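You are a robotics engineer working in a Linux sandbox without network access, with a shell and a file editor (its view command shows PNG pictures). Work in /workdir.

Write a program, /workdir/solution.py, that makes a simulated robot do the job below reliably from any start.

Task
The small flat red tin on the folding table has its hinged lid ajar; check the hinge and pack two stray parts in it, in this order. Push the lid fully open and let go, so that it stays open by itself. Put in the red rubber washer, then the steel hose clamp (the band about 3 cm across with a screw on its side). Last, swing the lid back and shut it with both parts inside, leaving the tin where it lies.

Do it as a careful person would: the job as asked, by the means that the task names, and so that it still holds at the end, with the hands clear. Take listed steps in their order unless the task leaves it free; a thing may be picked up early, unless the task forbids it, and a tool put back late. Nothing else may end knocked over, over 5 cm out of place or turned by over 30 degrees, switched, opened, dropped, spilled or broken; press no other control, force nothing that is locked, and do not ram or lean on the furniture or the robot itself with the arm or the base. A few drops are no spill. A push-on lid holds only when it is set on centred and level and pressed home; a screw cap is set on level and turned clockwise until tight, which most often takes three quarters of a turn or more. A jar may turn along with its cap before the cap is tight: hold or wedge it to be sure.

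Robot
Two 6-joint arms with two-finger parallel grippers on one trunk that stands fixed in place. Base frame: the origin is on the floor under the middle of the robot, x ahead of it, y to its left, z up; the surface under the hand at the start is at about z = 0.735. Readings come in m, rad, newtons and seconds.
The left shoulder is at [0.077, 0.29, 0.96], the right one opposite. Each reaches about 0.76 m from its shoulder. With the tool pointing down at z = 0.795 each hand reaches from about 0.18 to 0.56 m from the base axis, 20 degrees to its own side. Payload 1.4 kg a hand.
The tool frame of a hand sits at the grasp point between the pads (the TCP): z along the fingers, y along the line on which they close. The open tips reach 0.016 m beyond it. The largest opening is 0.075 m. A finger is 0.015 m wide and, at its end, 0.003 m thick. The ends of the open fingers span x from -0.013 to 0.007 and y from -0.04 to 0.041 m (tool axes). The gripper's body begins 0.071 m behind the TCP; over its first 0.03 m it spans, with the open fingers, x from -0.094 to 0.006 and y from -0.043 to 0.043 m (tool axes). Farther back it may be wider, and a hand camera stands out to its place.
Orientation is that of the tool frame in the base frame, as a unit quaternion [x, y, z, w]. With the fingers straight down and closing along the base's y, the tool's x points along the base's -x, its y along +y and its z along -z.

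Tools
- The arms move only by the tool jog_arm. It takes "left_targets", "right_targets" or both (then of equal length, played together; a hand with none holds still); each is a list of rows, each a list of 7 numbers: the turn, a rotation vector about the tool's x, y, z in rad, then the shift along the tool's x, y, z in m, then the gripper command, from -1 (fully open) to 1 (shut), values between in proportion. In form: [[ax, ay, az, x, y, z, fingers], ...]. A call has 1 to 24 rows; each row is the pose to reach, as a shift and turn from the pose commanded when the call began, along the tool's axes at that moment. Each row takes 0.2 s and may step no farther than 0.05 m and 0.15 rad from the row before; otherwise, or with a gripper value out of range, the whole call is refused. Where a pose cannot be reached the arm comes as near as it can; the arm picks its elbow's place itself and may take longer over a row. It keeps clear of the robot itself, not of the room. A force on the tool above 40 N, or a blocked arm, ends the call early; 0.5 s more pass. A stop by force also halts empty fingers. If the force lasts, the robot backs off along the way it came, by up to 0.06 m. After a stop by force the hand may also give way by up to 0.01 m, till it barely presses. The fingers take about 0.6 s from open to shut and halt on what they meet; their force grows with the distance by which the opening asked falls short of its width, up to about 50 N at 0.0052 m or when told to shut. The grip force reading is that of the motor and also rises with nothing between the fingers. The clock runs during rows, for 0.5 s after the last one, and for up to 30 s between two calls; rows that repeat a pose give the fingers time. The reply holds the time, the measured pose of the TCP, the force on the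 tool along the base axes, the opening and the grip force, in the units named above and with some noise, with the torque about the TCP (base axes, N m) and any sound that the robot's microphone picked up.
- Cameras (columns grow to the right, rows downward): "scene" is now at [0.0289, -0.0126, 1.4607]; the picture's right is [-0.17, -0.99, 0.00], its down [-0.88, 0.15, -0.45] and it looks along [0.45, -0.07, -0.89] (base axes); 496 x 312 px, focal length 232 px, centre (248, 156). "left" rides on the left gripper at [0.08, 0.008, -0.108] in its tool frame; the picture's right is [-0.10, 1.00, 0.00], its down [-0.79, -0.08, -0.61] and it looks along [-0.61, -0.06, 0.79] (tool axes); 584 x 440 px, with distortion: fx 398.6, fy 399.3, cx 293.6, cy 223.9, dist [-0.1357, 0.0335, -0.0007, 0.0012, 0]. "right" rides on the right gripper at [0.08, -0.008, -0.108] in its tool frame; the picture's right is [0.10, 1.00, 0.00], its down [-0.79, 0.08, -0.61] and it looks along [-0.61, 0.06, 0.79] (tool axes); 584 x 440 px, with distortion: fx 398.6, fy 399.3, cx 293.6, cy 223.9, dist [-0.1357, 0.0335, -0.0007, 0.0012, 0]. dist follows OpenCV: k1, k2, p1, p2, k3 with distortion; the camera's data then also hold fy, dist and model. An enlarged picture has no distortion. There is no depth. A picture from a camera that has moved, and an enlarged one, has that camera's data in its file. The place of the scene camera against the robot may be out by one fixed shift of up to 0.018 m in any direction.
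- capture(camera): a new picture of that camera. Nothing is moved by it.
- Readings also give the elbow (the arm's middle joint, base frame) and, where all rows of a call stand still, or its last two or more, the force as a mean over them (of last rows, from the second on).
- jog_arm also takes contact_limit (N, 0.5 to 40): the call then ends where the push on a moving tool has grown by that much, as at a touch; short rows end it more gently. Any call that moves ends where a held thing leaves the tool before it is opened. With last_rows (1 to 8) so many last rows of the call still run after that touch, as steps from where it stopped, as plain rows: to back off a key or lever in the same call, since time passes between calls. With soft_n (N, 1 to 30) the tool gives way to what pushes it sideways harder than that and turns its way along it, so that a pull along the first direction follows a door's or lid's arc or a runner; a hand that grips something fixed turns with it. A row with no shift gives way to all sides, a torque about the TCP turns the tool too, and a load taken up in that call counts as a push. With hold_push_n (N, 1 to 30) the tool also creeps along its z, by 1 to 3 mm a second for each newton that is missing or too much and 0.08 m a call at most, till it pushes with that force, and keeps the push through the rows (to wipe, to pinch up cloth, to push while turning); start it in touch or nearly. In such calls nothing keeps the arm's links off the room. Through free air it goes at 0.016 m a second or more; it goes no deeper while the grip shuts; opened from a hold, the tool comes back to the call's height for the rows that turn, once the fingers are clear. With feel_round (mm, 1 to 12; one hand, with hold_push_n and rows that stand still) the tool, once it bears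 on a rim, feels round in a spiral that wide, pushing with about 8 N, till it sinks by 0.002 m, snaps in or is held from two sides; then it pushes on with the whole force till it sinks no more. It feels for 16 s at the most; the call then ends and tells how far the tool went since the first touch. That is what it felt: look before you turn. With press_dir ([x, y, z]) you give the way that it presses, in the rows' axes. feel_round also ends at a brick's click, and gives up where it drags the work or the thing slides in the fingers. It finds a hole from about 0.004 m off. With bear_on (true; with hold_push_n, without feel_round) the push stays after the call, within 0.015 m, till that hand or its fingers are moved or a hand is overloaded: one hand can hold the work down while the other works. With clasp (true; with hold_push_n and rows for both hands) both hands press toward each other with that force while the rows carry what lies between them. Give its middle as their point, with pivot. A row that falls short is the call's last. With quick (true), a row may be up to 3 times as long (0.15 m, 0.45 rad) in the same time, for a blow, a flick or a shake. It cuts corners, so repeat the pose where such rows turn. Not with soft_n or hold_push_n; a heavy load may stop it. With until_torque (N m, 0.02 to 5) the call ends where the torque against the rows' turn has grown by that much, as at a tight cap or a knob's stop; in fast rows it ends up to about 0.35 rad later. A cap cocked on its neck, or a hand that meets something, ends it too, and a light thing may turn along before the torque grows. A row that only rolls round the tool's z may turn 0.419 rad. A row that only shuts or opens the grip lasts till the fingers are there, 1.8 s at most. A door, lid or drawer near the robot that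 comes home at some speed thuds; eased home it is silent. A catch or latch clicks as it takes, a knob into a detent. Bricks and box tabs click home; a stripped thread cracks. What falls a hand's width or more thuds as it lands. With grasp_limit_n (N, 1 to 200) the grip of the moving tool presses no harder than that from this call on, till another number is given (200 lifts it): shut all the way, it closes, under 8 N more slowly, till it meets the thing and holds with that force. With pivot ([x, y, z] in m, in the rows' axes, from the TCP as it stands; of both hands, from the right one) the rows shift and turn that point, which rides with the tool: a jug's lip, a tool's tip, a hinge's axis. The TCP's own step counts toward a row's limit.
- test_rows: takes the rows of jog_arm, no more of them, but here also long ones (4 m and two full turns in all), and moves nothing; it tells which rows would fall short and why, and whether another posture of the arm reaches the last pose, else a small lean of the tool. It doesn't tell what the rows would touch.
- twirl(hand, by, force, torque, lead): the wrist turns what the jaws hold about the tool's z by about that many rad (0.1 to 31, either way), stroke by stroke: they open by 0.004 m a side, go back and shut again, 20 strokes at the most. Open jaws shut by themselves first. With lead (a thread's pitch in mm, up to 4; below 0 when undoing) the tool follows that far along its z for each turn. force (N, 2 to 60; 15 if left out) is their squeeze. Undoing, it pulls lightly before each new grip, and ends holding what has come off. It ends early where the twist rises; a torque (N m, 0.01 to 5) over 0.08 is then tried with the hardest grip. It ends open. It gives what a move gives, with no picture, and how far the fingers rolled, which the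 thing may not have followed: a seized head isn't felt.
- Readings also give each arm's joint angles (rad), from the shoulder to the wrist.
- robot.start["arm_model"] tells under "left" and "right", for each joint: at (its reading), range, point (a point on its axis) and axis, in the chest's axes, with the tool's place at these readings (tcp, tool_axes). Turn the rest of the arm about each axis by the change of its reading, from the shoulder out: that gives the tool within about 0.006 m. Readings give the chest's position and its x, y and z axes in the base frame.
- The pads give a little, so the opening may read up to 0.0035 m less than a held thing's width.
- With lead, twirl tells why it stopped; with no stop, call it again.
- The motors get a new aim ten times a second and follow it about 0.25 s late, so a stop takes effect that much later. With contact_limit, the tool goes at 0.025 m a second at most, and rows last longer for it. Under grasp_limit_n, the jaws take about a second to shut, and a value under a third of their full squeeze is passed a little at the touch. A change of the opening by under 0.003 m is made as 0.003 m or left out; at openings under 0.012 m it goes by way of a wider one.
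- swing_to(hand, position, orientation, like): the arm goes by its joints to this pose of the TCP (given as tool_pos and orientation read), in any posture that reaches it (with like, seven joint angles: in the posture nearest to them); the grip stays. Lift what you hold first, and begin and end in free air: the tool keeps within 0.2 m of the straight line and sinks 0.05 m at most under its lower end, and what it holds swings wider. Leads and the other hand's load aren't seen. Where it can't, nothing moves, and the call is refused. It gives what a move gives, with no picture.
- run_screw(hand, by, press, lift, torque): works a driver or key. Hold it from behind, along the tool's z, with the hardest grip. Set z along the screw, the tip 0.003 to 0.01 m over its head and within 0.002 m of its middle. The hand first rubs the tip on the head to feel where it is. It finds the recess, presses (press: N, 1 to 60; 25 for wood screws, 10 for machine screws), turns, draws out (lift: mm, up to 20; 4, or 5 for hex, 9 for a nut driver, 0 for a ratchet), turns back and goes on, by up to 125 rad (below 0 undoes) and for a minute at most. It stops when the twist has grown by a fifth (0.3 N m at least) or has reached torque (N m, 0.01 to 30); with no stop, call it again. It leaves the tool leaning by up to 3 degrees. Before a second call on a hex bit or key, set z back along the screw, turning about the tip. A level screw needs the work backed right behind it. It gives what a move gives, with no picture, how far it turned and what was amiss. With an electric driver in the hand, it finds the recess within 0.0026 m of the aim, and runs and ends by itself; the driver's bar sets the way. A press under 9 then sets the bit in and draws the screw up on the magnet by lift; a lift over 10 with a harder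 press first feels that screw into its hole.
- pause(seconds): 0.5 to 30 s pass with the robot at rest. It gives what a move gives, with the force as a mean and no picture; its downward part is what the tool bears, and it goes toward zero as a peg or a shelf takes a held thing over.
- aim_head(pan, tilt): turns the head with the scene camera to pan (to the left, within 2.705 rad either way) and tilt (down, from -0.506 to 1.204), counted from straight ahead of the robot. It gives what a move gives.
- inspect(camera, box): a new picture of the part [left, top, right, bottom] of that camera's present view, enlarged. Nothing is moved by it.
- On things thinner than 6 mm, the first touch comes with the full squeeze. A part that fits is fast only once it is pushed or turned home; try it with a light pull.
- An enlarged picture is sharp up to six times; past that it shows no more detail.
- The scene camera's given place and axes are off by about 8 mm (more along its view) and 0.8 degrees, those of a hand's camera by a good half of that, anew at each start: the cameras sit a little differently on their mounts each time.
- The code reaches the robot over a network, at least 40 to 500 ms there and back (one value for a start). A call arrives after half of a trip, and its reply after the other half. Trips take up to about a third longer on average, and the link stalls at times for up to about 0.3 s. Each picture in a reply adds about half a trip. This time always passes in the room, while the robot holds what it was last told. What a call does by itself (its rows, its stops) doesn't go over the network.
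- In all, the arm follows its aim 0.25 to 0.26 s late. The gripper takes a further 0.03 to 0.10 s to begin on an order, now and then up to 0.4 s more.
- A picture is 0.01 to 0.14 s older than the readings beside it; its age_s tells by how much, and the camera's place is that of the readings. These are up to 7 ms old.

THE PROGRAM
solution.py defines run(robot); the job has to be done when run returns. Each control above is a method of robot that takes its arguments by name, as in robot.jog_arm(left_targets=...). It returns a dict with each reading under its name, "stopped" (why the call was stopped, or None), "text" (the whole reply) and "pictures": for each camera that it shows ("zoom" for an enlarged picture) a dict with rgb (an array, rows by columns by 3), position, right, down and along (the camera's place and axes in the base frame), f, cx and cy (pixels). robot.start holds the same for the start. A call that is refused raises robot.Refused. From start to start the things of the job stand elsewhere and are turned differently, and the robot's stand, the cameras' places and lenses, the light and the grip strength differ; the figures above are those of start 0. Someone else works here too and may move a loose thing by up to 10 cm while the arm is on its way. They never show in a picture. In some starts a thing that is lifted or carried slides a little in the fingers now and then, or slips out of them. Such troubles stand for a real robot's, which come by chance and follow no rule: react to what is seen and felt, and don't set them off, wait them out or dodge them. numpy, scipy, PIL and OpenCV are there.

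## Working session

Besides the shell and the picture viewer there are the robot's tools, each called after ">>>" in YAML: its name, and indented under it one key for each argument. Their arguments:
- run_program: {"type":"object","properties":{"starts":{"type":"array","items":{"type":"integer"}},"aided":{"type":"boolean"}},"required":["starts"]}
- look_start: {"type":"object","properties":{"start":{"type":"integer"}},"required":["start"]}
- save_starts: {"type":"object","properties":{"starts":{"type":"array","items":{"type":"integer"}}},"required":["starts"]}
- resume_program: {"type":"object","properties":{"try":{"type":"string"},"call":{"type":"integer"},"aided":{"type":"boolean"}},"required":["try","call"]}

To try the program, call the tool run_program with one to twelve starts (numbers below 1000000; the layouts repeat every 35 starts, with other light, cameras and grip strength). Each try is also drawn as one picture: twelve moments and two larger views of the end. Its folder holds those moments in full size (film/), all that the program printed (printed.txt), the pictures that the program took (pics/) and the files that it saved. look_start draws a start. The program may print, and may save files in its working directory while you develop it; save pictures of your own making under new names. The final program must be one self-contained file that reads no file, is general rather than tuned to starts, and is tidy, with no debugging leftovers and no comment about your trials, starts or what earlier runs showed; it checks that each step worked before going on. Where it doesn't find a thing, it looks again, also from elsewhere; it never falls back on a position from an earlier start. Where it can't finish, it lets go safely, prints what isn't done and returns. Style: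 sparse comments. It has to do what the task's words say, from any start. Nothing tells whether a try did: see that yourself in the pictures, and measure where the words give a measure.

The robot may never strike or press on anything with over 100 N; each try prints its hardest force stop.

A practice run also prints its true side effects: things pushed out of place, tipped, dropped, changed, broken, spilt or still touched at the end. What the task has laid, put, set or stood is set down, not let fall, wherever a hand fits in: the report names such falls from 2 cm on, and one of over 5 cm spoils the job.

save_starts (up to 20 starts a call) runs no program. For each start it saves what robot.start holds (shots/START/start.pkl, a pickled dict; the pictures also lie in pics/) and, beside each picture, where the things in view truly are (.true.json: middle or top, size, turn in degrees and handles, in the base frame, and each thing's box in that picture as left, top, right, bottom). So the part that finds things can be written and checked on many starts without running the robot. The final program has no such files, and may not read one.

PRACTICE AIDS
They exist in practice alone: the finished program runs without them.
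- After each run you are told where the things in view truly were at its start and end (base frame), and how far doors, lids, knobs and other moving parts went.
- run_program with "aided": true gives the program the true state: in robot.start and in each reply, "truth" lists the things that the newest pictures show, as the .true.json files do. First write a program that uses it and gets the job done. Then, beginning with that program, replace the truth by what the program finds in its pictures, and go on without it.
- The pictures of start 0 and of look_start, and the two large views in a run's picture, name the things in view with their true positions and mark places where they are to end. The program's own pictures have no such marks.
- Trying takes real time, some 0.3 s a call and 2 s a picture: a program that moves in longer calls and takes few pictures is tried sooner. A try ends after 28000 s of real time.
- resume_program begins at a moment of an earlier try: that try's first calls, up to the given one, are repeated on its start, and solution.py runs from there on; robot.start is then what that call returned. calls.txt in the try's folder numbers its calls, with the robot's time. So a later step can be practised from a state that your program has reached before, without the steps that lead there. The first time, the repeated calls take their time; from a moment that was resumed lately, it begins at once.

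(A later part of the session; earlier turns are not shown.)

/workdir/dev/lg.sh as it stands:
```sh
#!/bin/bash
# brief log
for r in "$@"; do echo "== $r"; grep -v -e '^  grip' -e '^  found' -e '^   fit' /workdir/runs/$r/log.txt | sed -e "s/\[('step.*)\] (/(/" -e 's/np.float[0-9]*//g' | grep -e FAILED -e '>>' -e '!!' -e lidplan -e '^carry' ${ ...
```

>>> run_program:
  starts: [35,36,38,39,40,42,11,14,15,16,52,18]
  aided: true

```text
start 35: the program ran to its end; ended at 419 s after 192 calls; force stops 0; side effects: none; picture: runs/024_start35/film.png
truly, at the start (base frame, m): red tin lid middle [0.51, -0.001, 0.781], turned to 44.7 degrees (shut 0.0, open 130.0); new washer middle [0.517, 0.119, 0.738], turned -90.0 degrees; hose clamp tin middle [0.509, -0.013, 0.744], turned -4.0 degrees; hose clamp middle [0.456, 0.061, 0.739], turned 143.0 degrees; rubber eraser block middle [0.465, -0.116, 0.747], turned -10.0 degrees; rubber stopper middle [0.463, -0.149, 0.746], turned 0.0 degrees; square key middle [0.486, -0.134, 0.742], turned -101.0 degrees; dark nut middle [0.498, -0.133, 0.741], turned 0.0 degrees; steel coupler middle [0.502, -0.152, 0.744], turned 0.0 degrees; brass slug middle [0.514, -0.135, 0.741], turned 0.0 degrees; flux brush middle [0.527, -0.095, 0.741], turned 3.0 degrees; flapper chain middle [0.565, 0.138, 0.738], turned -90.0 degrees; carpenter pencil middle [0.529, -0.125, 0.741], turned -18.0 degrees; rubber washer middle [0.53, -0.15, 0.74], turned 0.0 degrees; green cap middle [0.474, -0.269, 0.744], turned 0.0 degrees; large socket middle [0.549, -0.151, 0.748], turned 0.0 degrees
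truly, at the end (base frame, m): red tin lid middle [0.508, -0.013, 0.755], turned to -0.0 degrees (shut 0.0, open 130.0); new washer middle [0.483, -0.012, 0.742], turned -100.0 degrees; hose clamp tin middle [0.508, -0.013, 0.744], turned -5.0 degrees; left tool box latch middle [0.407, -0.435, 0.924], turned to 84.0 degrees (shut 0.0, open 100.0); parts dish middle [0.522, -0.415, 0.83], turned 1.0 degrees; bagged brass nuts middle [0.528, -0.472, 0.825], turned 1.0 degrees; green cap middle [0.474, -0.269, 0.744], turned 0.0 degrees; pocket screwdriver middle [0.533, -0.257, 0.744], turned -4.0 degrees; fittings box middle [0.52, -0.5, 0.775], turned 0.0 degrees; rubber stopper middle [0.463, -0.149, 0.746], turned 0.0 degrees; steel spacer middle [0.547, -0.275, 0.741], turned 0.0 degrees; steel ferrule middle [0.545, -0.246, 0.742], turned 0.0 degrees; rubber eraser block middle [0.465, -0.116, 0.747], turned -10.0 degrees; steel coupler middle [0.502, -0.152, 0.744], turned 0.0 degrees; putty tub lid middle [0.638, -0.421, 0.841], turned 0.0 degrees; square key middle [0.486, -0.134, 0.742], turned -101.0 degrees
truly, parts that move: red tin lid turns from 0 (shut) to 130 (open) degrees: 44.7 at the start, -0 to 130 on the way, -0 at the end; left tool box latch turns from 0 (shut) to 100 (open) degrees: 84 at the start, 84 to 84 on the way, 84 at the end; large roller wheel turns from 0 (shut) to 360 (open) degrees: 0.7 at the start, 0.7 to 0.7 on the way, 0.7 at the end; right tool box latch turns from 0 (shut) to 100 (open) degrees: 84 at the start, 84 to 84 on the way, 84 at the end
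Done: both parts are in the tin and its lid is shut.
t 418 cpu 60 calls 193

start 36: the program ran to its end; ended at 639 s after 274 calls; force stops 0; side effects: none; picture: runs/024_start36/film.png
truly, at the start (base frame, m): red tin lid middle [0.354, 0.059, 0.781], turned to 44.7 degrees (shut 0.0, open 130.0); new washer middle [0.337, 0.216, 0.738], turned 34.0 degrees; hose clamp tin middle [0.355, 0.047, 0.744], turned 6.0 degrees; hose clamp middle [0.385, 0.238, 0.739], turned 29.0 degrees; rubber eraser block middle [0.365, -0.116, 0.747], turned -10.0 degrees; rubber stopper middle [0.363, -0.149, 0.746], turned 0.0 degrees; square key middle [0.386, -0.134, 0.742], turned -101.0 degrees; dark nut middle [0.398, -0.133, 0.741], turned 0.0 degrees; steel coupler middle [0.402, -0.152, 0.744], turned 0.0 degrees; brass slug middle [0.414, -0.135, 0.741], turned 0.0 degrees; flux brush middle [0.427, -0.095, 0.741], turned 3.0 degrees; carpenter pencil middle [0.429, -0.125, 0.741], turned -18.0 degrees; rubber washer middle [0.43, -0.15, 0.74], turned 0.0 degrees; large socket middle [0.449, -0.151, 0.748], turned 0.0 degrees; yellow pencil middle [0.512, -0.091, 0.744], turned -177.0 degrees; green cap middle [0.374, -0.269, 0.744], turned 0.0 degrees
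truly, at the end (base frame, m): red tin lid middle [0.359, 0.08, 0.755], turned to -0.0 degrees (shut 0.0, open 130.0); new washer middle [0.335, 0.092, 0.742], turned -30.0 degrees; hose clamp tin middle [0.359, 0.08, 0.744], turned -20.0 degrees; hose clamp middle [0.383, 0.071, 0.743], turned -54.0 degrees; left tool box latch middle [0.307, -0.435, 0.924], turned to 84.0 degrees (shut 0.0, open 100.0); screw packet middle [0.419, -0.404, 0.825], turned 4.0 degrees; parts dish middle [0.422, -0.415, 0.83], turned 1.0 degrees; cotter pin middle [0.439, -0.43, 0.822], turned 13.0 degrees; bagged brass nuts middle [0.428, -0.472, 0.825], turned 1.0 degrees; torch tip box middle [0.423, -0.407, 0.778], turned 0.0 degrees; green cap middle [0.374, -0.269, 0.744], turned 0.0 degrees; bagged slip washers middle [0.422, -0.531, 0.826], turned 6.0 degrees; rivet sachet middle [0.537, -0.425, 0.845], turned -98.0 degrees; putty tub lid middle [0.538, -0.421, 0.841], turned 0.0 degrees; pocket screwdriver middle [0.433, -0.257, 0.744], turned -4.0 degrees; sealant can cap middle [0.53, -0.527, 0.908], turned 0.0 degrees
truly, parts that move: red tin lid turns from 0 (shut) to 130 (open) degrees: 44.7 at the start, -0 to 130 on the way, -0 at the end; left tool box latch turns from 0 (shut) to 100 (open) degrees: 84 at the start, 84 to 84 on the way, 84 at the end; large roller wheel turns from 0 (shut) to 360 (open) degrees: 0.7 at the start, 0.7 to 0.7 on the way, 0.7 at the end
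Backing off: the left arm did not get through (it fell short)
Backing off: the left arm did not get through (it fell short)
Backing off: the left arm did not get through (it fell short)
Backing off: the hose clamp is not where it was
Done: both parts are in the tin and its lid is shut.
t 638 cpu 119 calls 275

start 38: the program ran to its end; ended at 383 s after 193 calls; force stops 0; side effects: none; picture: runs/024_start38/film.png
truly, at the start (base frame, m): red tin lid middle [0.376, -0.073, 0.781], turned to 45.0 degrees (shut 0.0, open 130.0); new washer middle [0.367, 0.145, 0.738], turned -85.0 degrees; hose clamp tin middle [0.375, -0.084, 0.744], turned -5.0 degrees; hose clamp middle [0.356, -0.006, 0.739], turned 167.0 degrees; rubber stopper middle [0.363, -0.199, 0.746], turned 0.0 degrees; rubber eraser block middle [0.365, -0.166, 0.747], turned -10.0 degrees; steel coupler middle [0.402, -0.202, 0.744], turned 0.0 degrees; square key middle [0.386, -0.184, 0.742], turned -101.0 degrees; dark nut middle [0.398, -0.183, 0.741], turned 0.0 degrees; brass slug middle [0.414, -0.185, 0.741], turned 0.0 degrees; rubber washer middle [0.43, -0.2, 0.74], turned 0.0 degrees; large socket middle [0.449, -0.201, 0.748], turned 0.0 degrees; carpenter pencil middle [0.429, -0.175, 0.741], turned -18.0 degrees; green cap middle [0.374, -0.319, 0.744], turned 0.0 degrees; flux brush middle [0.427, -0.145, 0.741], turned 3.0 degrees; pocket screwdriver middle [0.433, -0.307, 0.744], turned -4.0 degrees
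truly, at the end (base frame, m): red tin lid middle [0.377, -0.082, 0.755], turned to -0.0 degrees (shut 0.0, open 130.0); new washer middle [0.355, -0.081, 0.742], turned -115.0 degrees; hose clamp tin middle [0.377, -0.082, 0.744], turned -5.0 degrees; hose clamp middle [0.4, -0.078, 0.743], turned 117.0 degrees; left tool box latch middle [0.307, -0.485, 0.924], turned to 84.0 degrees (shut 0.0, open 100.0); screw packet middle [0.419, -0.454, 0.825], turned 4.0 degrees; parts dish middle [0.422, -0.465, 0.83], turned 1.0 degrees; cotter pin middle [0.439, -0.48, 0.822], turned 13.0 degrees; bright nut middle [0.362, -0.339, 0.741], turned 0.0 degrees; green cap middle [0.374, -0.319, 0.744], turned 0.0 degrees; bagged brass nuts middle [0.428, -0.522, 0.825], turned 1.0 degrees; pocket screwdriver middle [0.433, -0.307, 0.744], turned -4.0 degrees; rubber stopper middle [0.363, -0.199, 0.746], turned 0.0 degrees; steel spacer middle [0.447, -0.325, 0.741], turned 0.0 degrees; steel ferrule middle [0.445, -0.296, 0.742], turned 0.0 degrees; steel coupler middle [0.402, -0.202, 0.744], turned 0.0 degrees
truly, parts that move: red tin lid turns from 0 (shut) to 130 (open) degrees: 45 at the start, -0 to 130 on the way, -0 at the end; left tool box latch turns from 0 (shut) to 100 (open) degrees: 84 at the start, 84 to 84 on the way, 84 at the end; large roller wheel turns from 0 (shut) to 360 (open) degrees: 0.7 at the start, 0.7 to 0.7 on the way, 0.7 at the end
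Done: both parts are in the tin and its lid is shut.
t 382 cpu 63 calls 194

start 39: the program ran to its end; ended at 319 s after 163 calls; force stops 0; side effects: none; picture: runs/024_start39/film.png
truly, at the start (base frame, m): red tin lid middle [0.371, -0.038, 0.781], turned to 44.7 degrees (shut 0.0, open 130.0); new washer middle [0.279, 0.127, 0.738], turned 88.0 degrees; hose clamp tin middle [0.363, -0.03, 0.744], turned -136.0 degrees; hose clamp middle [0.31, 0.165, 0.739], turned -169.0 degrees; rubber eraser block middle [0.365, -0.166, 0.747], turned -10.0 degrees; rubber stopper middle [0.363, -0.199, 0.746], turned 0.0 degrees; square key middle [0.386, -0.184, 0.742], turned -101.0 degrees; dark nut middle [0.398, -0.183, 0.741], turned 0.0 degrees; flux brush middle [0.427, -0.145, 0.741], turned 3.0 degrees; brass slug middle [0.414, -0.185, 0.741], turned 0.0 degrees; steel coupler middle [0.402, -0.202, 0.744], turned 0.0 degrees; carpenter pencil middle [0.429, -0.175, 0.741], turned -18.0 degrees; rubber washer middle [0.43, -0.2, 0.74], turned 0.0 degrees; large socket middle [0.449, -0.201, 0.748], turned 0.0 degrees; flapper chain middle [0.465, 0.088, 0.738], turned -90.0 degrees; yellow pencil middle [0.512, -0.141, 0.744], turned -177.0 degrees
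truly, at the end (base frame, m): red tin lid middle [0.362, -0.03, 0.755], turned to -0.0 degrees (shut 0.0, open 130.0); new washer middle [0.375, -0.008, 0.742], turned 81.0 degrees; hose clamp tin middle [0.362, -0.03, 0.744], turned -135.0 degrees; hose clamp middle [0.336, -0.041, 0.743], turned 143.0 degrees; left tool box latch middle [0.307, -0.484, 0.924], turned to 84.0 degrees (shut 0.0, open 100.0); screw packet middle [0.419, -0.454, 0.825], turned 4.0 degrees; parts dish middle [0.422, -0.465, 0.83], turned 1.0 degrees; cotter pin middle [0.439, -0.48, 0.822], turned 13.0 degrees; green cap middle [0.374, -0.319, 0.744], turned 0.0 degrees; bagged brass nuts middle [0.428, -0.522, 0.825], turned 1.0 degrees; pocket screwdriver middle [0.433, -0.307, 0.744], turned -4.0 degrees; rubber stopper middle [0.363, -0.199, 0.746], turned 0.0 degrees; steel spacer middle [0.447, -0.325, 0.741], turned 0.0 degrees; steel ferrule middle [0.445, -0.296, 0.742], turned 0.0 degrees; steel coupler middle [0.402, -0.202, 0.744], turned 0.0 degrees; rivet sachet middle [0.537, -0.475, 0.845], turned -98.0 degrees
truly, parts that move: red tin lid turns from 0 (shut) to 130 (open) degrees: 44.7 at the start, -0 to 130 on the way, -0 at the end; large roller wheel turns from 0 (shut) to 360 (open) degrees: 0.7 at the start, 0.7 to 0.7 on the way, 0.7 at the end; left tool box latch turns from 0 (shut) to 100 (open) degrees: 84 at the start, 84 to 84 on the way, 84 at the end
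Done: both parts are in the tin and its lid is shut.
t 318 cpu 56 calls 164

start 40: the program ran to its end; ended at 307 s after 166 calls; force stops 0; side effects: none; picture: runs/024_start40/film.png
truly, at the start (base frame, m): red tin lid middle [0.426, -0.122, 0.781], turned to 45.0 degrees (shut 0.0, open 130.0); new washer middle [0.408, -0.016, 0.738], turned -22.0 degrees; hose clamp tin middle [0.425, -0.134, 0.744], turned -5.0 degrees; hose clamp middle [0.37, 0.154, 0.739], turned -93.0 degrees; rubber stopper middle [0.413, -0.249, 0.746], turned 0.0 degrees; rubber eraser block middle [0.415, -0.216, 0.747], turned -10.0 degrees; square key middle [0.436, -0.234, 0.742], turned -101.0 degrees; steel coupler middle [0.452, -0.252, 0.744], turned 0.0 degrees; dark nut middle [0.448, -0.233, 0.741], turned 0.0 degrees; brass slug middle [0.464, -0.235, 0.741], turned 0.0 degrees; green cap middle [0.424, -0.369, 0.744], turned 0.0 degrees; carpenter pencil middle [0.479, -0.225, 0.741], turned -18.0 degrees; rubber washer middle [0.48, -0.25, 0.74], turned 0.0 degrees; left tool box latch middle [0.357, -0.534, 0.924], turned to 84.0 degrees (shut 0.0, open 100.0); flux brush middle [0.477, -0.195, 0.741], turned 3.0 degrees; large socket middle [0.499, -0.251, 0.748], turned 0.0 degrees
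truly, at the end (base frame, m): red tin lid middle [0.425, -0.134, 0.755], turned to -0.0 degrees (shut 0.0, open 130.0); new washer middle [0.403, -0.137, 0.742], turned -27.0 degrees; hose clamp tin middle [0.425, -0.134, 0.744], turned -5.0 degrees; hose clamp middle [0.452, -0.139, 0.743], turned -158.0 degrees; left tool box latch middle [0.357, -0.534, 0.924], turned to 84.0 degrees (shut 0.0, open 100.0); green cap middle [0.424, -0.369, 0.744], turned 0.0 degrees; rubber stopper middle [0.413, -0.249, 0.746], turned 0.0 degrees; parts dish middle [0.472, -0.515, 0.83], turned 1.0 degrees; rubber eraser block middle [0.415, -0.216, 0.747], turned -10.0 degrees; pocket screwdriver middle [0.483, -0.357, 0.744], turned -4.0 degrees; steel coupler middle [0.452, -0.252, 0.744], turned 0.0 degrees; square key middle [0.436, -0.234, 0.742], turned -101.0 degrees; dark nut middle [0.448, -0.233, 0.741], turned 0.0 degrees; brass slug middle [0.464, -0.235, 0.741], turned 0.0 degrees; steel ferrule middle [0.495, -0.346, 0.742], turned 0.0 degrees; steel spacer middle [0.497, -0.375, 0.741], turned 0.0 degrees
truly, parts that move: red tin lid turns from 0 (shut) to 130 (open) degrees: 45 at the start, -0 to 130 on the way, -0 at the end; left tool box latch turns from 0 (shut) to 100 (open) degrees: 84 at the start, 84 to 84 on the way, 84 at the end; large roller wheel turns from 0 (shut) to 360 (open) degrees: 0.7 at the start, 0.7 to 0.7 on the way, 0.7 at the end
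Done: both parts are in the tin and its lid is shut.
t 307 cpu 55 calls 167

start 42: the program ran to its end; ended at 285 s after 155 calls; force stops 0; side effects: none; picture: runs/024_start42/film.png
truly, at the start (base frame, m): red tin lid middle [0.359, -0.032, 0.781], turned to 44.7 degrees (shut 0.0, open 130.0); new washer middle [0.458, 0.085, 0.738], turned 49.0 degrees; hose clamp tin middle [0.349, -0.026, 0.744], turned -120.0 degrees; hose clamp middle [0.463, 0.131, 0.739], turned -36.0 degrees; flapper chain middle [0.515, 0.088, 0.738], turned -90.0 degrees; toilet flapper middle [0.588, 0.09, 0.754], turned -23.0 degrees; rubber eraser block middle [0.415, -0.166, 0.747], turned -10.0 degrees; rubber stopper middle [0.413, -0.199, 0.746], turned 0.0 degrees; square key middle [0.436, -0.184, 0.742], turned -101.0 degrees; bagged supply tube middle [0.596, 0.259, 0.745], turned -2.0 degrees; dark nut middle [0.448, -0.183, 0.741], turned 0.0 degrees; large roller wheel middle [0.603, 0.044, 0.747], turned to 0.7 degrees (shut 0.0, open 360.0); steel coupler middle [0.452, -0.202, 0.744], turned 0.0 degrees; brass slug middle [0.464, -0.185, 0.741], turned 0.0 degrees; carpenter pencil middle [0.479, -0.175, 0.741], turned -18.0 degrees; rubber washer middle [0.48, -0.2, 0.74], turned 0.0 degrees
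truly, at the end (base frame, m): red tin lid middle [0.348, -0.027, 0.755], turned to -0.0 degrees (shut 0.0, open 130.0); new washer middle [0.351, -0.002, 0.742], turned 60.0 degrees; hose clamp tin middle [0.348, -0.027, 0.744], turned -119.0 degrees; hose clamp middle [0.34, -0.052, 0.743], turned -36.0 degrees; left tool box latch middle [0.357, -0.485, 0.924], turned to 84.0 degrees (shut 0.0, open 100.0); parts dish middle [0.472, -0.465, 0.83], turned 1.0 degrees; green cap middle [0.424, -0.319, 0.744], turned 0.0 degrees; bagged brass nuts middle [0.478, -0.522, 0.825], turned 1.0 degrees; pocket screwdriver middle [0.483, -0.307, 0.744], turned -4.0 degrees; rubber stopper middle [0.413, -0.199, 0.746], turned 0.0 degrees; steel ferrule middle [0.495, -0.296, 0.742], turned 0.0 degrees; steel spacer middle [0.497, -0.325, 0.741], turned 0.0 degrees; steel coupler middle [0.452, -0.202, 0.744], turned 0.0 degrees; rubber eraser block middle [0.415, -0.166, 0.747], turned -10.0 degrees; square key middle [0.436, -0.184, 0.742], turned -101.0 degrees; dark nut middle [0.448, -0.183, 0.741], turned 0.0 degrees
truly, parts that move: red tin lid turns from 0 (shut) to 130 (open) degrees: 44.7 at the start, -0 to 130 on the way, -0 at the end; large roller wheel turns from 0 (shut) to 360 (open) degrees: 0.7 at the start, 0.7 to 0.7 on the way, 0.7 at the end; left tool box latch turns from 0 (shut) to 100 (open) degrees: 84 at the start, 84 to 84 on the way, 84 at the end
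Done: both parts are in the tin and its lid is shut.
t 285 cpu 57 calls 156

start 11: the program ran to its end; ended at 315 s after 158 calls; force stops 0; side effects: none; picture: runs/024_start11/film.png
truly, at the start (base frame, m): red tin lid middle [0.375, 0.031, 0.781], turned to 44.6 degrees (shut 0.0, open 130.0); new washer middle [0.316, 0.156, 0.738], turned 169.0 degrees; hose clamp tin middle [0.367, 0.023, 0.744], turned -46.0 degrees; hose clamp middle [0.34, 0.211, 0.739], turned 131.0 degrees; rubber eraser block middle [0.415, -0.116, 0.747], turned -10.0 degrees; rubber stopper middle [0.413, -0.149, 0.746], turned 0.0 degrees; square key middle [0.436, -0.134, 0.742], turned -101.0 degrees; dark nut middle [0.448, -0.133, 0.741], turned 0.0 degrees; steel coupler middle [0.452, -0.152, 0.744], turned 0.0 degrees; brass slug middle [0.464, -0.135, 0.741], turned 0.0 degrees; flapper chain middle [0.515, 0.138, 0.738], turned -90.0 degrees; flux brush middle [0.477, -0.095, 0.741], turned 3.0 degrees; carpenter pencil middle [0.479, -0.125, 0.741], turned -18.0 degrees; rubber washer middle [0.48, -0.15, 0.74], turned 0.0 degrees; large socket middle [0.499, -0.151, 0.748], turned 0.0 degrees; green cap middle [0.424, -0.269, 0.744], turned 0.0 degrees
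truly, at the end (base frame, m): red tin lid middle [0.366, 0.024, 0.755], turned to -0.0 degrees (shut 0.0, open 130.0); new washer middle [0.353, 0.042, 0.742], turned 158.0 degrees; hose clamp tin middle [0.366, 0.024, 0.744], turned -46.0 degrees; hose clamp middle [0.387, 0.009, 0.743], turned 85.0 degrees; left tool box latch middle [0.357, -0.434, 0.924], turned to 84.0 degrees (shut 0.0, open 100.0); parts dish middle [0.472, -0.415, 0.83], turned 1.0 degrees; bagged brass nuts middle [0.478, -0.472, 0.825], turned 1.0 degrees; green cap middle [0.424, -0.269, 0.744], turned 0.0 degrees; bagged slip washers middle [0.472, -0.531, 0.826], turned 6.0 degrees; pocket screwdriver middle [0.483, -0.257, 0.744], turned -4.0 degrees; fittings box middle [0.47, -0.5, 0.775], turned 0.0 degrees; rivet sachet middle [0.587, -0.425, 0.845], turned -98.0 degrees; steel spacer middle [0.497, -0.275, 0.741], turned 0.0 degrees; putty tub lid middle [0.588, -0.421, 0.841], turned 0.0 degrees; rubber stopper middle [0.413, -0.149, 0.746], turned 0.0 degrees; steel ferrule middle [0.495, -0.246, 0.742], turned 0.0 degrees
truly, parts that move: red tin lid turns from 0 (shut) to 130 (open) degrees: 44.6 at the start, -0 to 130 on the way, -0 at the end; left tool box latch turns from 0 (shut) to 100 (open) degrees: 84 at the start, 84 to 84 on the way, 84 at the end; large roller wheel turns from 0 (shut) to 360 (open) degrees: 0.7 at the start, 0.7 to 0.7 on the way, 0.7 at the end
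Done: both parts are in the tin and its lid is shut.
t 314 cpu 58 calls 159

start 14: the program ran to its end; ended at 344 s after 166 calls; force stops 0; side effects: none; picture: runs/024_start14/film.png
truly, at the start (base frame, m): red tin lid middle [0.405, -0.061, 0.781], turned to 44.7 degrees (shut 0.0, open 130.0); new washer middle [0.31, 0.055, 0.738], turned 172.0 degrees; hose clamp tin middle [0.401, -0.05, 0.744], turned -161.0 degrees; hose clamp middle [0.431, 0.043, 0.739], turned -54.0 degrees; rubber eraser block middle [0.365, -0.166, 0.747], turned -10.0 degrees; rubber stopper middle [0.363, -0.199, 0.746], turned 0.0 degrees; steel coupler middle [0.402, -0.202, 0.744], turned 0.0 degrees; square key middle [0.386, -0.184, 0.742], turned -101.0 degrees; dark nut middle [0.398, -0.183, 0.741], turned 0.0 degrees; brass slug middle [0.414, -0.185, 0.741], turned 0.0 degrees; large socket middle [0.449, -0.201, 0.748], turned 0.0 degrees; carpenter pencil middle [0.429, -0.175, 0.741], turned -18.0 degrees; rubber washer middle [0.43, -0.2, 0.74], turned 0.0 degrees; flux brush middle [0.427, -0.145, 0.741], turned 3.0 degrees; pocket screwdriver middle [0.433, -0.307, 0.744], turned -4.0 degrees; flapper chain middle [0.465, 0.088, 0.738], turned -90.0 degrees
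truly, at the end (base frame, m): red tin lid middle [0.4, -0.05, 0.755], turned to -0.0 degrees (shut 0.0, open 130.0); new washer middle [0.38, -0.059, 0.742], turned 154.0 degrees; hose clamp tin middle [0.4, -0.05, 0.744], turned -161.0 degrees; hose clamp middle [0.424, -0.039, 0.743], turned -77.0 degrees; left tool box latch middle [0.307, -0.485, 0.924], turned to 84.0 degrees (shut 0.0, open 100.0); screw packet middle [0.419, -0.454, 0.825], turned 4.0 degrees; parts dish middle [0.422, -0.465, 0.83], turned 1.0 degrees; cotter pin middle [0.439, -0.48, 0.822], turned 13.0 degrees; bright nut middle [0.362, -0.339, 0.741], turned 0.0 degrees; green cap middle [0.373, -0.319, 0.744], turned 0.0 degrees; bagged brass nuts middle [0.428, -0.522, 0.825], turned 1.0 degrees; pocket screwdriver middle [0.432, -0.307, 0.744], turned -4.0 degrees; rubber stopper middle [0.363, -0.199, 0.746], turned 0.0 degrees; steel spacer middle [0.447, -0.325, 0.741], turned 0.0 degrees; steel ferrule middle [0.445, -0.296, 0.742], turned 0.0 degrees; rivet sachet middle [0.537, -0.475, 0.845], turned -98.0 degrees
truly, parts that move: red tin lid turns from 0 (shut) to 130 (open) degrees: 44.7 at the start, -0 to 130 on the way, -0 at the end; left tool box latch turns from 0 (shut) to 100 (open) degrees: 84 at the start, 84 to 84 on the way, 84 at the end; large roller wheel turns from 0 (shut) to 360 (open) degrees: 0.7 at the start, 0.7 to 0.7 on the way, 0.7 at the end
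Done: both parts are in the tin and its lid is shut.
t 343 cpu 56 calls 167

start 15: the program ran to its end; ended at 345 s after 193 calls; force stops 0; side effects: none; picture: runs/024_start15/film.png
truly, at the start (base frame, m): red tin lid middle [0.426, -0.073, 0.781], turned to 45.0 degrees (shut 0.0, open 130.0); new washer middle [0.406, 0.061, 0.738], turned -56.0 degrees; hose clamp tin middle [0.425, -0.084, 0.744], turned -5.0 degrees; hose clamp middle [0.355, 0.144, 0.739], turned -1.0 degrees; rubber stopper middle [0.413, -0.199, 0.746], turned 0.0 degrees; rubber eraser block middle [0.415, -0.166, 0.747], turned -10.0 degrees; square key middle [0.436, -0.184, 0.742], turned -101.0 degrees; steel coupler middle [0.452, -0.202, 0.744], turned 0.0 degrees; dark nut middle [0.448, -0.183, 0.741], turned 0.0 degrees; brass slug middle [0.464, -0.185, 0.741], turned 0.0 degrees; carpenter pencil middle [0.479, -0.175, 0.741], turned -18.0 degrees; rubber washer middle [0.48, -0.2, 0.74], turned 0.0 degrees; flux brush middle [0.477, -0.145, 0.741], turned 3.0 degrees; large socket middle [0.499, -0.201, 0.748], turned 0.0 degrees; green cap middle [0.424, -0.319, 0.744], turned 0.0 degrees; pocket screwdriver middle [0.483, -0.307, 0.744], turned -4.0 degrees
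truly, at the end (base frame, m): red tin lid middle [0.426, -0.083, 0.755], turned to -0.0 degrees (shut 0.0, open 130.0); hose clamp tin middle [0.426, -0.083, 0.744], turned -5.0 degrees; left tool box latch middle [0.357, -0.485, 0.924], turned to 84.0 degrees (shut 0.0, open 100.0); parts dish middle [0.472, -0.465, 0.83], turned 1.0 degrees; green cap middle [0.424, -0.319, 0.744], turned 0.0 degrees; pocket screwdriver middle [0.483, -0.307, 0.744], turned -4.0 degrees; bagged brass nuts middle [0.478, -0.522, 0.825], turned 1.0 degrees; rubber stopper middle [0.413, -0.199, 0.746], turned 0.0 degrees; steel ferrule middle [0.495, -0.296, 0.742], turned 0.0 degrees; steel spacer middle [0.497, -0.325, 0.741], turned 0.0 degrees; steel coupler middle [0.452, -0.202, 0.744], turned 0.0 degrees; rubber eraser block middle [0.415, -0.166, 0.747], turned -10.0 degrees; square key middle [0.436, -0.184, 0.742], turned -101.0 degrees; dark nut middle [0.448, -0.183, 0.741], turned 0.0 degrees; brass slug middle [0.464, -0.185, 0.741], turned 0.0 degrees; bagged slip washers middle [0.472, -0.581, 0.826], turned 6.0 degrees
truly, parts that move: red tin lid turns from 0 (shut) to 130 (open) degrees: 45 at the start, -0 to 130 on the way, -0 at the end; left tool box latch turns from 0 (shut) to 100 (open) degrees: 84 at the start, 84 to 84 on the way, 84 at the end; large roller wheel turns from 0 (shut) to 360 (open) degrees: 0.7 at the start, 0.7 to 0.7 on the way, 0.7 at the end
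Backing off: the washer is not where it was
Done: both parts are in the tin and its lid is shut.
t 345 cpu 61 calls 194

start 16: the program ran to its end; ended at 417 s after 203 calls; force stops 0; side effects: none; picture: runs/024_start16/film.png
truly, at the start (base frame, m): red tin lid middle [0.46, -0.028, 0.781], turned to 44.7 degrees (shut 0.0, open 130.0); new washer middle [0.44, 0.107, 0.738], turned -73.0 degrees; hose clamp tin middle [0.457, -0.039, 0.744], turned -16.0 degrees; hose clamp middle [0.391, 0.107, 0.739], turned 61.0 degrees; rubber eraser block middle [0.465, -0.166, 0.747], turned -10.0 degrees; rubber stopper middle [0.463, -0.199, 0.746], turned 0.0 degrees; square key middle [0.486, -0.184, 0.742], turned -101.0 degrees; flapper chain middle [0.565, 0.088, 0.738], turned -90.0 degrees; dark nut middle [0.498, -0.183, 0.741], turned 0.0 degrees; steel coupler middle [0.502, -0.202, 0.744], turned 0.0 degrees; brass slug middle [0.514, -0.185, 0.741], turned 0.0 degrees; flux brush middle [0.527, -0.145, 0.741], turned 3.0 degrees; carpenter pencil middle [0.529, -0.175, 0.741], turned -18.0 degrees; green cap middle [0.474, -0.319, 0.744], turned 0.0 degrees; rubber washer middle [0.53, -0.2, 0.74], turned 0.0 degrees; large socket middle [0.549, -0.201, 0.748], turned 0.0 degrees
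truly, at the end (base frame, m): red tin lid middle [0.462, -0.04, 0.755], turned to -0.0 degrees (shut 0.0, open 130.0); hose clamp tin middle [0.462, -0.04, 0.744], turned -16.0 degrees; hose clamp middle [0.486, -0.042, 0.743], turned 79.0 degrees; left tool box latch middle [0.407, -0.485, 0.924], turned to 84.0 degrees (shut 0.0, open 100.0); parts dish middle [0.522, -0.465, 0.83], turned 1.0 degrees; green cap middle [0.474, -0.319, 0.744], turned 0.0 degrees; rubber stopper middle [0.463, -0.199, 0.746], turned 0.0 degrees; pocket screwdriver middle [0.533, -0.307, 0.744], turned -4.0 degrees; rubber eraser block middle [0.465, -0.166, 0.747], turned -10.0 degrees; steel coupler middle [0.502, -0.202, 0.744], turned 0.0 degrees; square key middle [0.486, -0.184, 0.742], turned -101.0 degrees; steel ferrule middle [0.545, -0.296, 0.742], turned 0.0 degrees; steel spacer middle [0.547, -0.325, 0.741], turned 0.0 degrees; dark nut middle [0.498, -0.183, 0.741], turned 0.0 degrees; brass slug middle [0.514, -0.185, 0.741], turned 0.0 degrees; rubber washer middle [0.53, -0.2, 0.74], turned 0.0 degrees
truly, parts that move: red tin lid turns from 0 (shut) to 130 (open) degrees: 44.7 at the start, -0 to 130 on the way, -0 at the end; left tool box latch turns from 0 (shut) to 100 (open) degrees: 84 at the start, 84 to 84 on the way, 84 at the end; large roller wheel turns from 0 (shut) to 360 (open) degrees: 0.7 at the start, 0.7 to 0.7 on the way, 0.7 at the end
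Backing off: the right hand did not get to its place
Backing off: the right hand did not get to its place
Done: both parts are in the tin and its lid is shut.
t 417 cpu 69 calls 204

start 52: the program ran to its end; ended at 312 s after 166 calls; force stops 0; side effects: none; picture: runs/024_start52/film.png
truly, at the start (base frame, m): red tin lid middle [0.462, -0.031, 0.781], turned to 44.7 degrees (shut 0.0, open 130.0); new washer middle [0.521, 0.185, 0.738], turned -32.0 degrees; hose clamp tin middle [0.464, -0.042, 0.744], turned 10.0 degrees; hose clamp middle [0.452, 0.067, 0.739], turned -104.0 degrees; flapper chain middle [0.565, 0.088, 0.738], turned -90.0 degrees; toilet flapper middle [0.638, 0.09, 0.754], turned -23.0 degrees; rubber eraser block middle [0.465, -0.166, 0.747], turned -10.0 degrees; rubber stopper middle [0.463, -0.199, 0.746], turned 0.0 degrees; square key middle [0.486, -0.184, 0.742], turned -101.0 degrees; bagged supply tube middle [0.646, 0.259, 0.745], turned -2.0 degrees; large roller wheel middle [0.653, 0.044, 0.747], turned to 0.7 degrees (shut 0.0, open 360.0); dark nut middle [0.498, -0.183, 0.741], turned 0.0 degrees; steel coupler middle [0.502, -0.202, 0.744], turned 0.0 degrees; brass slug middle [0.514, -0.185, 0.741], turned 0.0 degrees; flux brush middle [0.527, -0.145, 0.741], turned 3.0 degrees; carpenter pencil middle [0.529, -0.175, 0.741], turned -18.0 degrees
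truly, at the end (base frame, m): red tin lid middle [0.464, -0.041, 0.755], turned to -0.0 degrees (shut 0.0, open 130.0); hose clamp tin middle [0.464, -0.041, 0.744], turned 10.0 degrees; left tool box latch middle [0.407, -0.485, 0.924], turned to 84.0 degrees (shut 0.0, open 100.0); parts dish middle [0.522, -0.465, 0.83], turned 1.0 degrees; green cap middle [0.474, -0.319, 0.744], turned 0.0 degrees; rubber stopper middle [0.463, -0.199, 0.746], turned 0.0 degrees; pocket screwdriver middle [0.533, -0.307, 0.744], turned -4.0 degrees; bagged brass nuts middle [0.528, -0.522, 0.825], turned 1.0 degrees; rubber eraser block middle [0.465, -0.166, 0.747], turned -10.0 degrees; steel coupler middle [0.502, -0.202, 0.744], turned 0.0 degrees; square key middle [0.486, -0.184, 0.742], turned -101.0 degrees; steel ferrule middle [0.545, -0.296, 0.742], turned 0.0 degrees; dark nut middle [0.498, -0.183, 0.741], turned 0.0 degrees; brass slug middle [0.514, -0.185, 0.741], turned 0.0 degrees; rubber washer middle [0.53, -0.2, 0.74], turned 0.0 degrees; large socket middle [0.549, -0.201, 0.748], turned 0.0 degrees
truly, parts that move: red tin lid turns from 0 (shut) to 130 (open) degrees: 44.7 at the start, -0 to 130 on the way, -0 at the end; large roller wheel turns from 0 (shut) to 360 (open) degrees: 0.7 at the start, 0.7 to 0.7 on the way, 0.7 at the end; left tool box latch turns from 0 (shut) to 100 (open) degrees: 84 at the start, 84 to 84 on the way, 84 at the end
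Backing off: row 1 steps farther than a row can; nothing moved
Done: both parts are in the tin and its lid is shut.
t 311 cpu 55 calls 166

start 18: the program ran to its end; ended at 324 s after 177 calls; force stops 0; side effects: none; picture: runs/024_start18/film.png
truly, at the start (base frame, m): red tin lid middle [0.493, -0.02, 0.781], turned to 44.7 degrees (shut 0.0, open 130.0); new washer middle [0.476, 0.174, 0.738], turned -112.0 degrees; hose clamp tin middle [0.482, -0.024, 0.744], turned -69.0 degrees; hose clamp middle [0.501, 0.112, 0.739], turned 96.0 degrees; rubber eraser block middle [0.465, -0.166, 0.747], turned -10.0 degrees; rubber stopper middle [0.463, -0.199, 0.746], turned 0.0 degrees; square key middle [0.486, -0.184, 0.742], turned -101.0 degrees; dark nut middle [0.498, -0.183, 0.741], turned 0.0 degrees; steel coupler middle [0.502, -0.202, 0.744], turned 0.0 degrees; brass slug middle [0.514, -0.185, 0.741], turned 0.0 degrees; flux brush middle [0.527, -0.145, 0.741], turned 3.0 degrees; carpenter pencil middle [0.529, -0.175, 0.741], turned -18.0 degrees; rubber washer middle [0.53, -0.2, 0.74], turned 0.0 degrees; large socket middle [0.549, -0.201, 0.748], turned 0.0 degrees; green cap middle [0.474, -0.319, 0.744], turned 0.0 degrees; pocket screwdriver middle [0.533, -0.307, 0.744], turned -4.0 degrees
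truly, at the end (base frame, m): red tin lid middle [0.484, -0.023, 0.755], turned to -0.0 degrees (shut 0.0, open 130.0); new washer middle [0.466, -0.003, 0.742], turned -121.0 degrees; hose clamp tin middle [0.484, -0.023, 0.744], turned -68.0 degrees; hose clamp middle [0.487, -0.044, 0.743], turned 176.0 degrees; left tool box latch middle [0.407, -0.485, 0.924], turned to 84.0 degrees (shut 0.0, open 100.0); parts dish middle [0.522, -0.465, 0.83], turned 1.0 degrees; green cap middle [0.474, -0.319, 0.744], turned 0.0 degrees; rubber stopper middle [0.463, -0.199, 0.746], turned 0.0 degrees; pocket screwdriver middle [0.533, -0.307, 0.744], turned -4.0 degrees; bagged brass nuts middle [0.528, -0.522, 0.825], turned 1.0 degrees; rubber eraser block middle [0.465, -0.166, 0.747], turned -10.0 degrees; steel coupler middle [0.502, -0.202, 0.744], turned 0.0 degrees; square key middle [0.486, -0.184, 0.742], turned -101.0 degrees; steel ferrule middle [0.545, -0.296, 0.742], turned 0.0 degrees; steel spacer middle [0.547, -0.325, 0.741], turned 0.0 degrees; dark nut middle [0.498, -0.183, 0.741], turned 0.0 degrees
truly, parts that move: red tin lid turns from 0 (shut) to 130 (open) degrees: 44.7 at the start, -0 to 130 on the way, -0 at the end; large roller wheel turns from 0 (shut) to 360 (open) degrees: 0.7 at the start, 0.7 to 0.7 on the way, 0.7 at the end; left tool box latch turns from 0 (shut) to 100 (open) degrees: 84 at the start, 84 to 84 on the way, 84 at the end
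Backing off: the washer is not where it was
Done: both parts are in the tin and its lid is shut.
t 324 cpu 59 calls 178
```

```bash
cd /workdir; EXTRA='press\|check' dev/lg.sh 024_start36 | cut -c1-200; EXTRA='settle' dev/lg.sh 024_start16 | cut -c1-170;  grep -B3 -A2 FAILED runs/024_start52/log.txt | cut -c1-260; for s in 35 38 39 40 42 11 14 15 52 18; do echo $s $(grep '^check' runs/024_start$s/log.txt | tail -1 | sed 's/.*TRUE//') $(grep -e '>>' runs/024_start$s/log.txt | cut -c1-90); done
```

```text
== 024_start36
check t=34 call 18 (0.3469 0.0594 yaw 6.5 lid 44.3) TRUE (0.3550 0.0470 yaw 6.3 lid 44.7) n [  1 170   3] t0 h [ 51 187   4] t0
check t=62 call 30 (0.3564 0.0578 yaw 6.7 lid 44.0) TRUE (0.3550 0.0470 yaw 6.3 lid 44.7) n [  1 170   3] t0 h [ 51 187   4] t0
check t=62 call 31 (0.3561 0.0578 yaw 6.7 lid 44.1) TRUE (0.3550 0.0470 yaw 6.3 lid 44.7) n [  1 170   3] t0 h [ 51 187   4] t0
lidplan 44->130 c1.8 P l [-13  58] lean37@ 168 x@  86 H r [ 18 -35] lean15@ -37 x@ 102
  press right 4.5 [ 1.1 -0.9 -1.5] (0.3550 0.0470 yaw 6.3 lid 44.7) n [  1 170   3] t0 h [ 51 187   4] t0
  !! call 48 left hand out of reach, approached as far as the arm can: row 15 (row 15: the arm would meet the other arm; short by 0.022 m and 0.087 rad)
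FAILED 48 Failed('the left arm did not get through (it fell short)') (0.3550 0.0470 yaw 6.3 lid 44.5) n [  1 170   3] t0 h [ 51 187   4] t0
check t=118 call 53 (0.3560 0.0575 yaw 6.7 lid 43.7) TRUE (0.3550 0.0470 yaw 6.3 lid 44.4) n [  1 170   3] t0 h [ 51 187   4] t0
lidplan 44->130 c1.9 P l [-21  37] lean35@ 167 x@  83 H r [ 14 -34] lean14@ -41 x@ 105
  press right 4.5 [-0.6 -0.4 -1.3] (0.3550 0.0470 yaw 6.3 lid 44.3) n [  1 170   3] t0 h [ 51 187   4] t0
  !! call 70 left hand out of reach, approached as far as the arm can: row 15 (row 15: the arm would meet the other arm; short by 0.02 m and 0.07 rad)
FAILED 70 Failed('the left arm did not get through (it fell short)') (0.3550 0.0470 yaw 6.3 lid 44.2) n [  1 170   3] t0 h [ 51 187   4] t0
check t=172 call 75 (0.3556 0.0578 yaw 6.7 lid 43.5) TRUE (0.3550 0.0480 yaw 6.3 lid 44.0) n [  1 169   3] t0 h [ 51 186   4] t0
lidplan 43->130 c2.0 P l [-16  26] lean35@ 163 x@  81 H r [ 13 -32] lean46@ -65 x@-149
  press right 4.5 [-2.2  0.  -2.4] (0.3550 0.0480 yaw 6.3 lid 44.0) n [  1 169   3] t0 h [ 51 186   4] t0
  >> tin moved [ 1.   3.  -2.3] call 93 ['go_in', 'glide', 'follow', 'follow', 'jog']
  >> tin moved [  1.   30.  -20.2] call 98 ['swing_lid', 'push_lid', 'follow', 'follow', 'jog']
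check t=254 call 110 (0.3589 0.0921 yaw -16.6 lid 41.0) TRUE (0.3580 0.0820 yaw -17.4 lid 41.9) n [-60 122   3] t0 h [-21 157   4] t0
lidplan 41->130 c1.7 P l [  9 298] lean28@-174 x@  78 H r [ 42 -33] lean40@ -49 x@-138
  press right 4.5 [ 0.5  0.6 -1.4] (0.3570 0.0820 yaw -17.4 lid 41.9) n [-59 122   3] t0 h [-20 157   4] t0
  !! call 127 left hand out of reach, approached as far as the arm can: row 24 (row 24: the arm would meet the other arm; short by 0.009 m and 0.0 rad)
  >> tin moved [ 8.  -8.  -0.2] call 127 ['line_up', 'travel', 'follow', 'follow', 'jog']
FAILED 127 Failed('the left arm did not get through (it fell short)') (0.3650 0.0740 yaw -17.5 lid 41.6) n [-69 127   3] t0 h [-30 162   4] t0
  >> tin moved [-2.   2.   0.7] call 128 ['retreat', 'travel', 'follow', 'follow', 'jog']
  >> tin moved [-5.   4.  -1.3] call 129 ['back_off', 'glide', 'follow', 'follow', 'jog']
check t=316 call 133 (0.3592 0.0903 yaw -17.4 lid 40.6) TRUE (0.3580 0.0800 yaw -18.1 lid 41.4) n [-62 123   3] t0 h [-23 159   4] t0
lidplan 41->130 c1.7 P l [  7 342] lean27@-179 x@  79 H r [ 44 -33] lean41@ -48 x@-136
  press right 4.5 [ 1.4  0.4 -1.4] (0.3580 0.0800 yaw -18.1 lid 41.3) n [-62 123   3] t0 h [-23 159   4] t0
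  >> tin moved [ 3. -4.  0.] call 150 ['line_up', 'travel', 'follow', 'follow', 'jog']
check t=399 call 167 (0.3604 0.0870 yaw -17.8 lid 128.6) TRUE (0.3600 0.0780 yaw -18.1 lid 130.0) n [-65 124   3] t0 h [-26 160   4] t0
carry washer c1.9 left z [-0.13 -0.11 -0.98] y [-0.64  0.77  0.  ] [0.34 0.94 0.  ] to [-24.   2.   4.]
  press left 1.6 [1.9 1.  0.2] (0.3600 0.0780 yaw -18.1 lid 130.0) n [-65 124   3] t0 h [-26 160   4] t0
  >> tin moved [ 0.   3.  -1.8] call 190 ['pack', 'carry', 'g', 'set_opening', 'jog']
check t=450 call 193 (0.3588 0.0902 yaw -19.3 lid 128.6) TRUE (0.3600 0.0810 yaw -19.9 lid 130.0) n [-26   3   7] t0 h [-30 156   4] t0
carry hose clamp c2.5 left z [ 0.34  0.06 -0.94] y [-0.17  0.98  0.  ] [-0.64  0.77  0.  ] to [24.  2.  4.]
FAILED 203 Failed('the hose clamp is not where it was') (0.3600 0.0810 yaw -19.9 lid 130.0) n [-26   3   7] t0 h [-94 145   4] t0
check t=474 call 205 (0.3594 0.0903 yaw -19.3 lid 128.6) TRUE (0.3600 0.0810 yaw -19.9 lid 130.0) n [-26   3   7] t0 h [-94 145   4] t0
carry hose clamp c2.5 left z [ 0.  0. -1.] y [-0.64  0.77  0.  ] [0.87 0.5  0.  ] to [24.  2.  4.]
  press left 1.6 [-1.2  0.1 -0.3] (0.3600 0.0810 yaw -19.9 lid 130.0) n [-26   3   7] t0 h [-94 145   4] t0
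check t=530 call 233 (0.3591 0.0906 yaw -19.3 lid 128.6) TRUE (0.3600 0.0810 yaw -19.9 lid 130.0) n [-26   3   7] t0 h [26  0  8] t0
lidplan 129->55 c0.2 P l [-16  10] lean37@ 123 x@ -94 H r [ -6 -15] lean36@ -81 x@-176
  press right 4.5 [ 0.1 -2.1 -2. ] (0.3610 0.0820 yaw -19.9 lid 130.0) n [-27   3   7] t0 h [25 -2  8] t0
  >> tin moved [-2. -2.  0.] call 259 ['back_off', 'glide', 'follow', 'follow', 'jog']
check t=604 call 262 (0.3579 0.0904 yaw -19.1 lid 54.2) TRUE (0.3590 0.0800 yaw -19.9 lid 54.8) n [-26   3   7] t0 h [26  0  8] t0
lidplan 54->0 c0.0 P r [0 0] lean34@ -73 x@ -91 H -
  !! call 269 heard: thud
  press right 4.0 [ 0.1  0.3 -0.7] (0.3590 0.0800 yaw -19.9 lid -0.0) n [-26   3   7] t0 h [26  0  8] t0
check t=638 call 274 (0.3587 0.0899 yaw -19.2 lid 0.7) TRUE (0.3590 0.0800 yaw -19.9 lid -0.0) n [-27   3   7] t0 h [26  0  8] t0
== 024_start16
lidplan 44->130 c2.4 P r [-1  0] lean19@ -69 x@ 150 H l [-48 -33] lean44@-176 x@  95
  settle left 41 [[-3.7, 0.9, -1.8], [1.3, -2.4, 0.7], [0.5, -0.8, -1.1], [-0.9, -0.1, -1.5], [-0.3, 0.8, -1.8]]
  settle right 51 [[-4.2, -0.9, -2.8], [-2.6, -0.9, -2.1], [0.8, -0.7, -0.7], [-1.2, 0.7, -0.6], [-0.2, -0.3, -0.3]]
carry washer c1.0 left z [ 0.11  0.13 -0.98] y [-0.77  0.64  0.  ] [-0.87  0.5   0.  ] to [-24.  -8.   4.]
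  settle left 77 [[-2.5, 1.2, -1.2], [-3.9, 1.5, -3.7], [2.1, -0.6, 0.6], [-0.1, -0.6, -0.9]]
  >> tin moved [ 5.  -2.   0.6] call 89 ['pack', 'carry', 'g', 'set_opening', 'jog']
carry hose clamp c1.2 right z [ 0.06  0.16 -0.98] y [-0.94  0.34  0.  ] [-0.94  0.34  0.  ] to [24. -8.  4.]
  settle right 105 [[-0.0, -1.3, -3.1], [-0.4, 0.5, -9.9], [-0.1, -0.2, -3.2], [-2.1, -2.1, -2.0], [3.1, 3.0, 6.4]]
FAILED 109 Failed('the right hand did not get to its place') (0.4620 -0.0400 yaw -15.7 lid 130.0) n [-32  -4   7] t0 h [-108  122    4] t0
carry hose clamp c1.7 right z [ 0.06  0.16 -0.98] y [-0.94  0.34  0.  ] [-0.94  0.34  0.  ] to [24. -8.  4.]
  settle right 126 [[0.8, -0.3, -2.0], [0.2, 2.4, -1.0], [-2.7, -2.1, -5.5], [1.9, 2.8, 7.3], [-1.6, -3.3, -6.2]]
FAILED 130 Failed('the right hand did not get to its place') (0.4620 -0.0400 yaw -15.7 lid 130.0) n [-32  -4   7] t0 h [-108  122    4] t0
carry hose clamp c1.7 right z [ 0.22  0.26 -0.94] y [-0.77  0.64  0.  ] [-0.94  0.34  0.  ] to [24.  2.  4.]
  settle right 147 [[2.2, 1.3, -0.5], [-0.2, 0.0, -2.3], [1.4, 0.9, 1.7], [0.9, 1.5, 0.9], [0.1, 0.0, -0.9]]
lidplan 129->55 c0.1 P l [ 4 24] lean35@  89 x@ -97 H r [ -7 -18] lean41@-135 x@ 162
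lidplan 53->0 c0.0 P r [0 0] lean28@-146 x@ -78 H -
  settle left 150 [[-3.0, 2.7, -6.1], [-1.2, -0.7, -2.4], [0.2, 0.0, -1.3], [-0.9, 1.1, -1.7], [2.5, -1.7, 3.3]]
  !! call 157 heard: thud
  press left 4.0 [-1.4  2.2 -1.3] (0.4640 -0.0410 yaw 10.4 lid -0.0) n [-22   1   7] t0 h [ 25 -14   8] t0
FAILED 157 Refused('row 1 steps farther than a row can; nothing moved') [('step', 1295), ('swing_lid', 1207), ('push_lid', 1196), ('glide', 708), ('follow', 1425), ('follow', 691), ('jog', 677), ('f', 1343), ('call', 67), ('_answer', 53)] (0.4640 -0.0410 yaw 1
   fit scene [0.75, 0.75] (0.4597 -0.0399 yaw 10.6 lid 0.0)
   fit scene [1.0, 1.0, 1.0, 1.0, 1.0, 1.0] (0.4603 -0.0395 yaw 10.7 lid 0.0)
35 (0.5080 -0.0130 yaw -4.6 lid -0.0) n [-25 -1 7] t0 h [ 23 -10 8] t0
38 (0.3770 -0.0820 yaw -4.6 lid -0.0) n [-22 -1 7] t0 h [23 6 8] t0 >> tin moved [2. 1. 0.] call 160 ['g', 'press', 'follow', 'follow', 'jog']
39 (0.3620 -0.0300 yaw -135.0 lid -0.0) n [-25 -6 7] t0 h [ 26 -11 8] t0
40 (0.4250 -0.1340 yaw -5.1 lid -0.0) n [-22 -5 7] t0 h [27 -3 8] t0
42 (0.3480 -0.0270 yaw -118.6 lid -0.0) n [-23 -9 7] t0 h [26 5 8] t0
11 (0.3660 0.0240 yaw -46.2 lid -0.0) n [-22 3 7] t0 h [25 5 8] t0
14 (0.4000 -0.0500 yaw -160.8 lid -0.0) n [22 2 7] t0 h [-26 -3 8] t0
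15 (0.4260 -0.0830 yaw -5.1 lid -0.0) n [-23 -4 7] t0 h [29 -7 8] t0
52 (0.4640 -0.0410 yaw 10.4 lid -0.0) n [-22 1 7] t0 h [ 25 -14 8] t0
18 (0.4840 -0.0230 yaw -67.8 lid -0.0) n [-25 -9 7] t0 h [21 -5 8] t0
```

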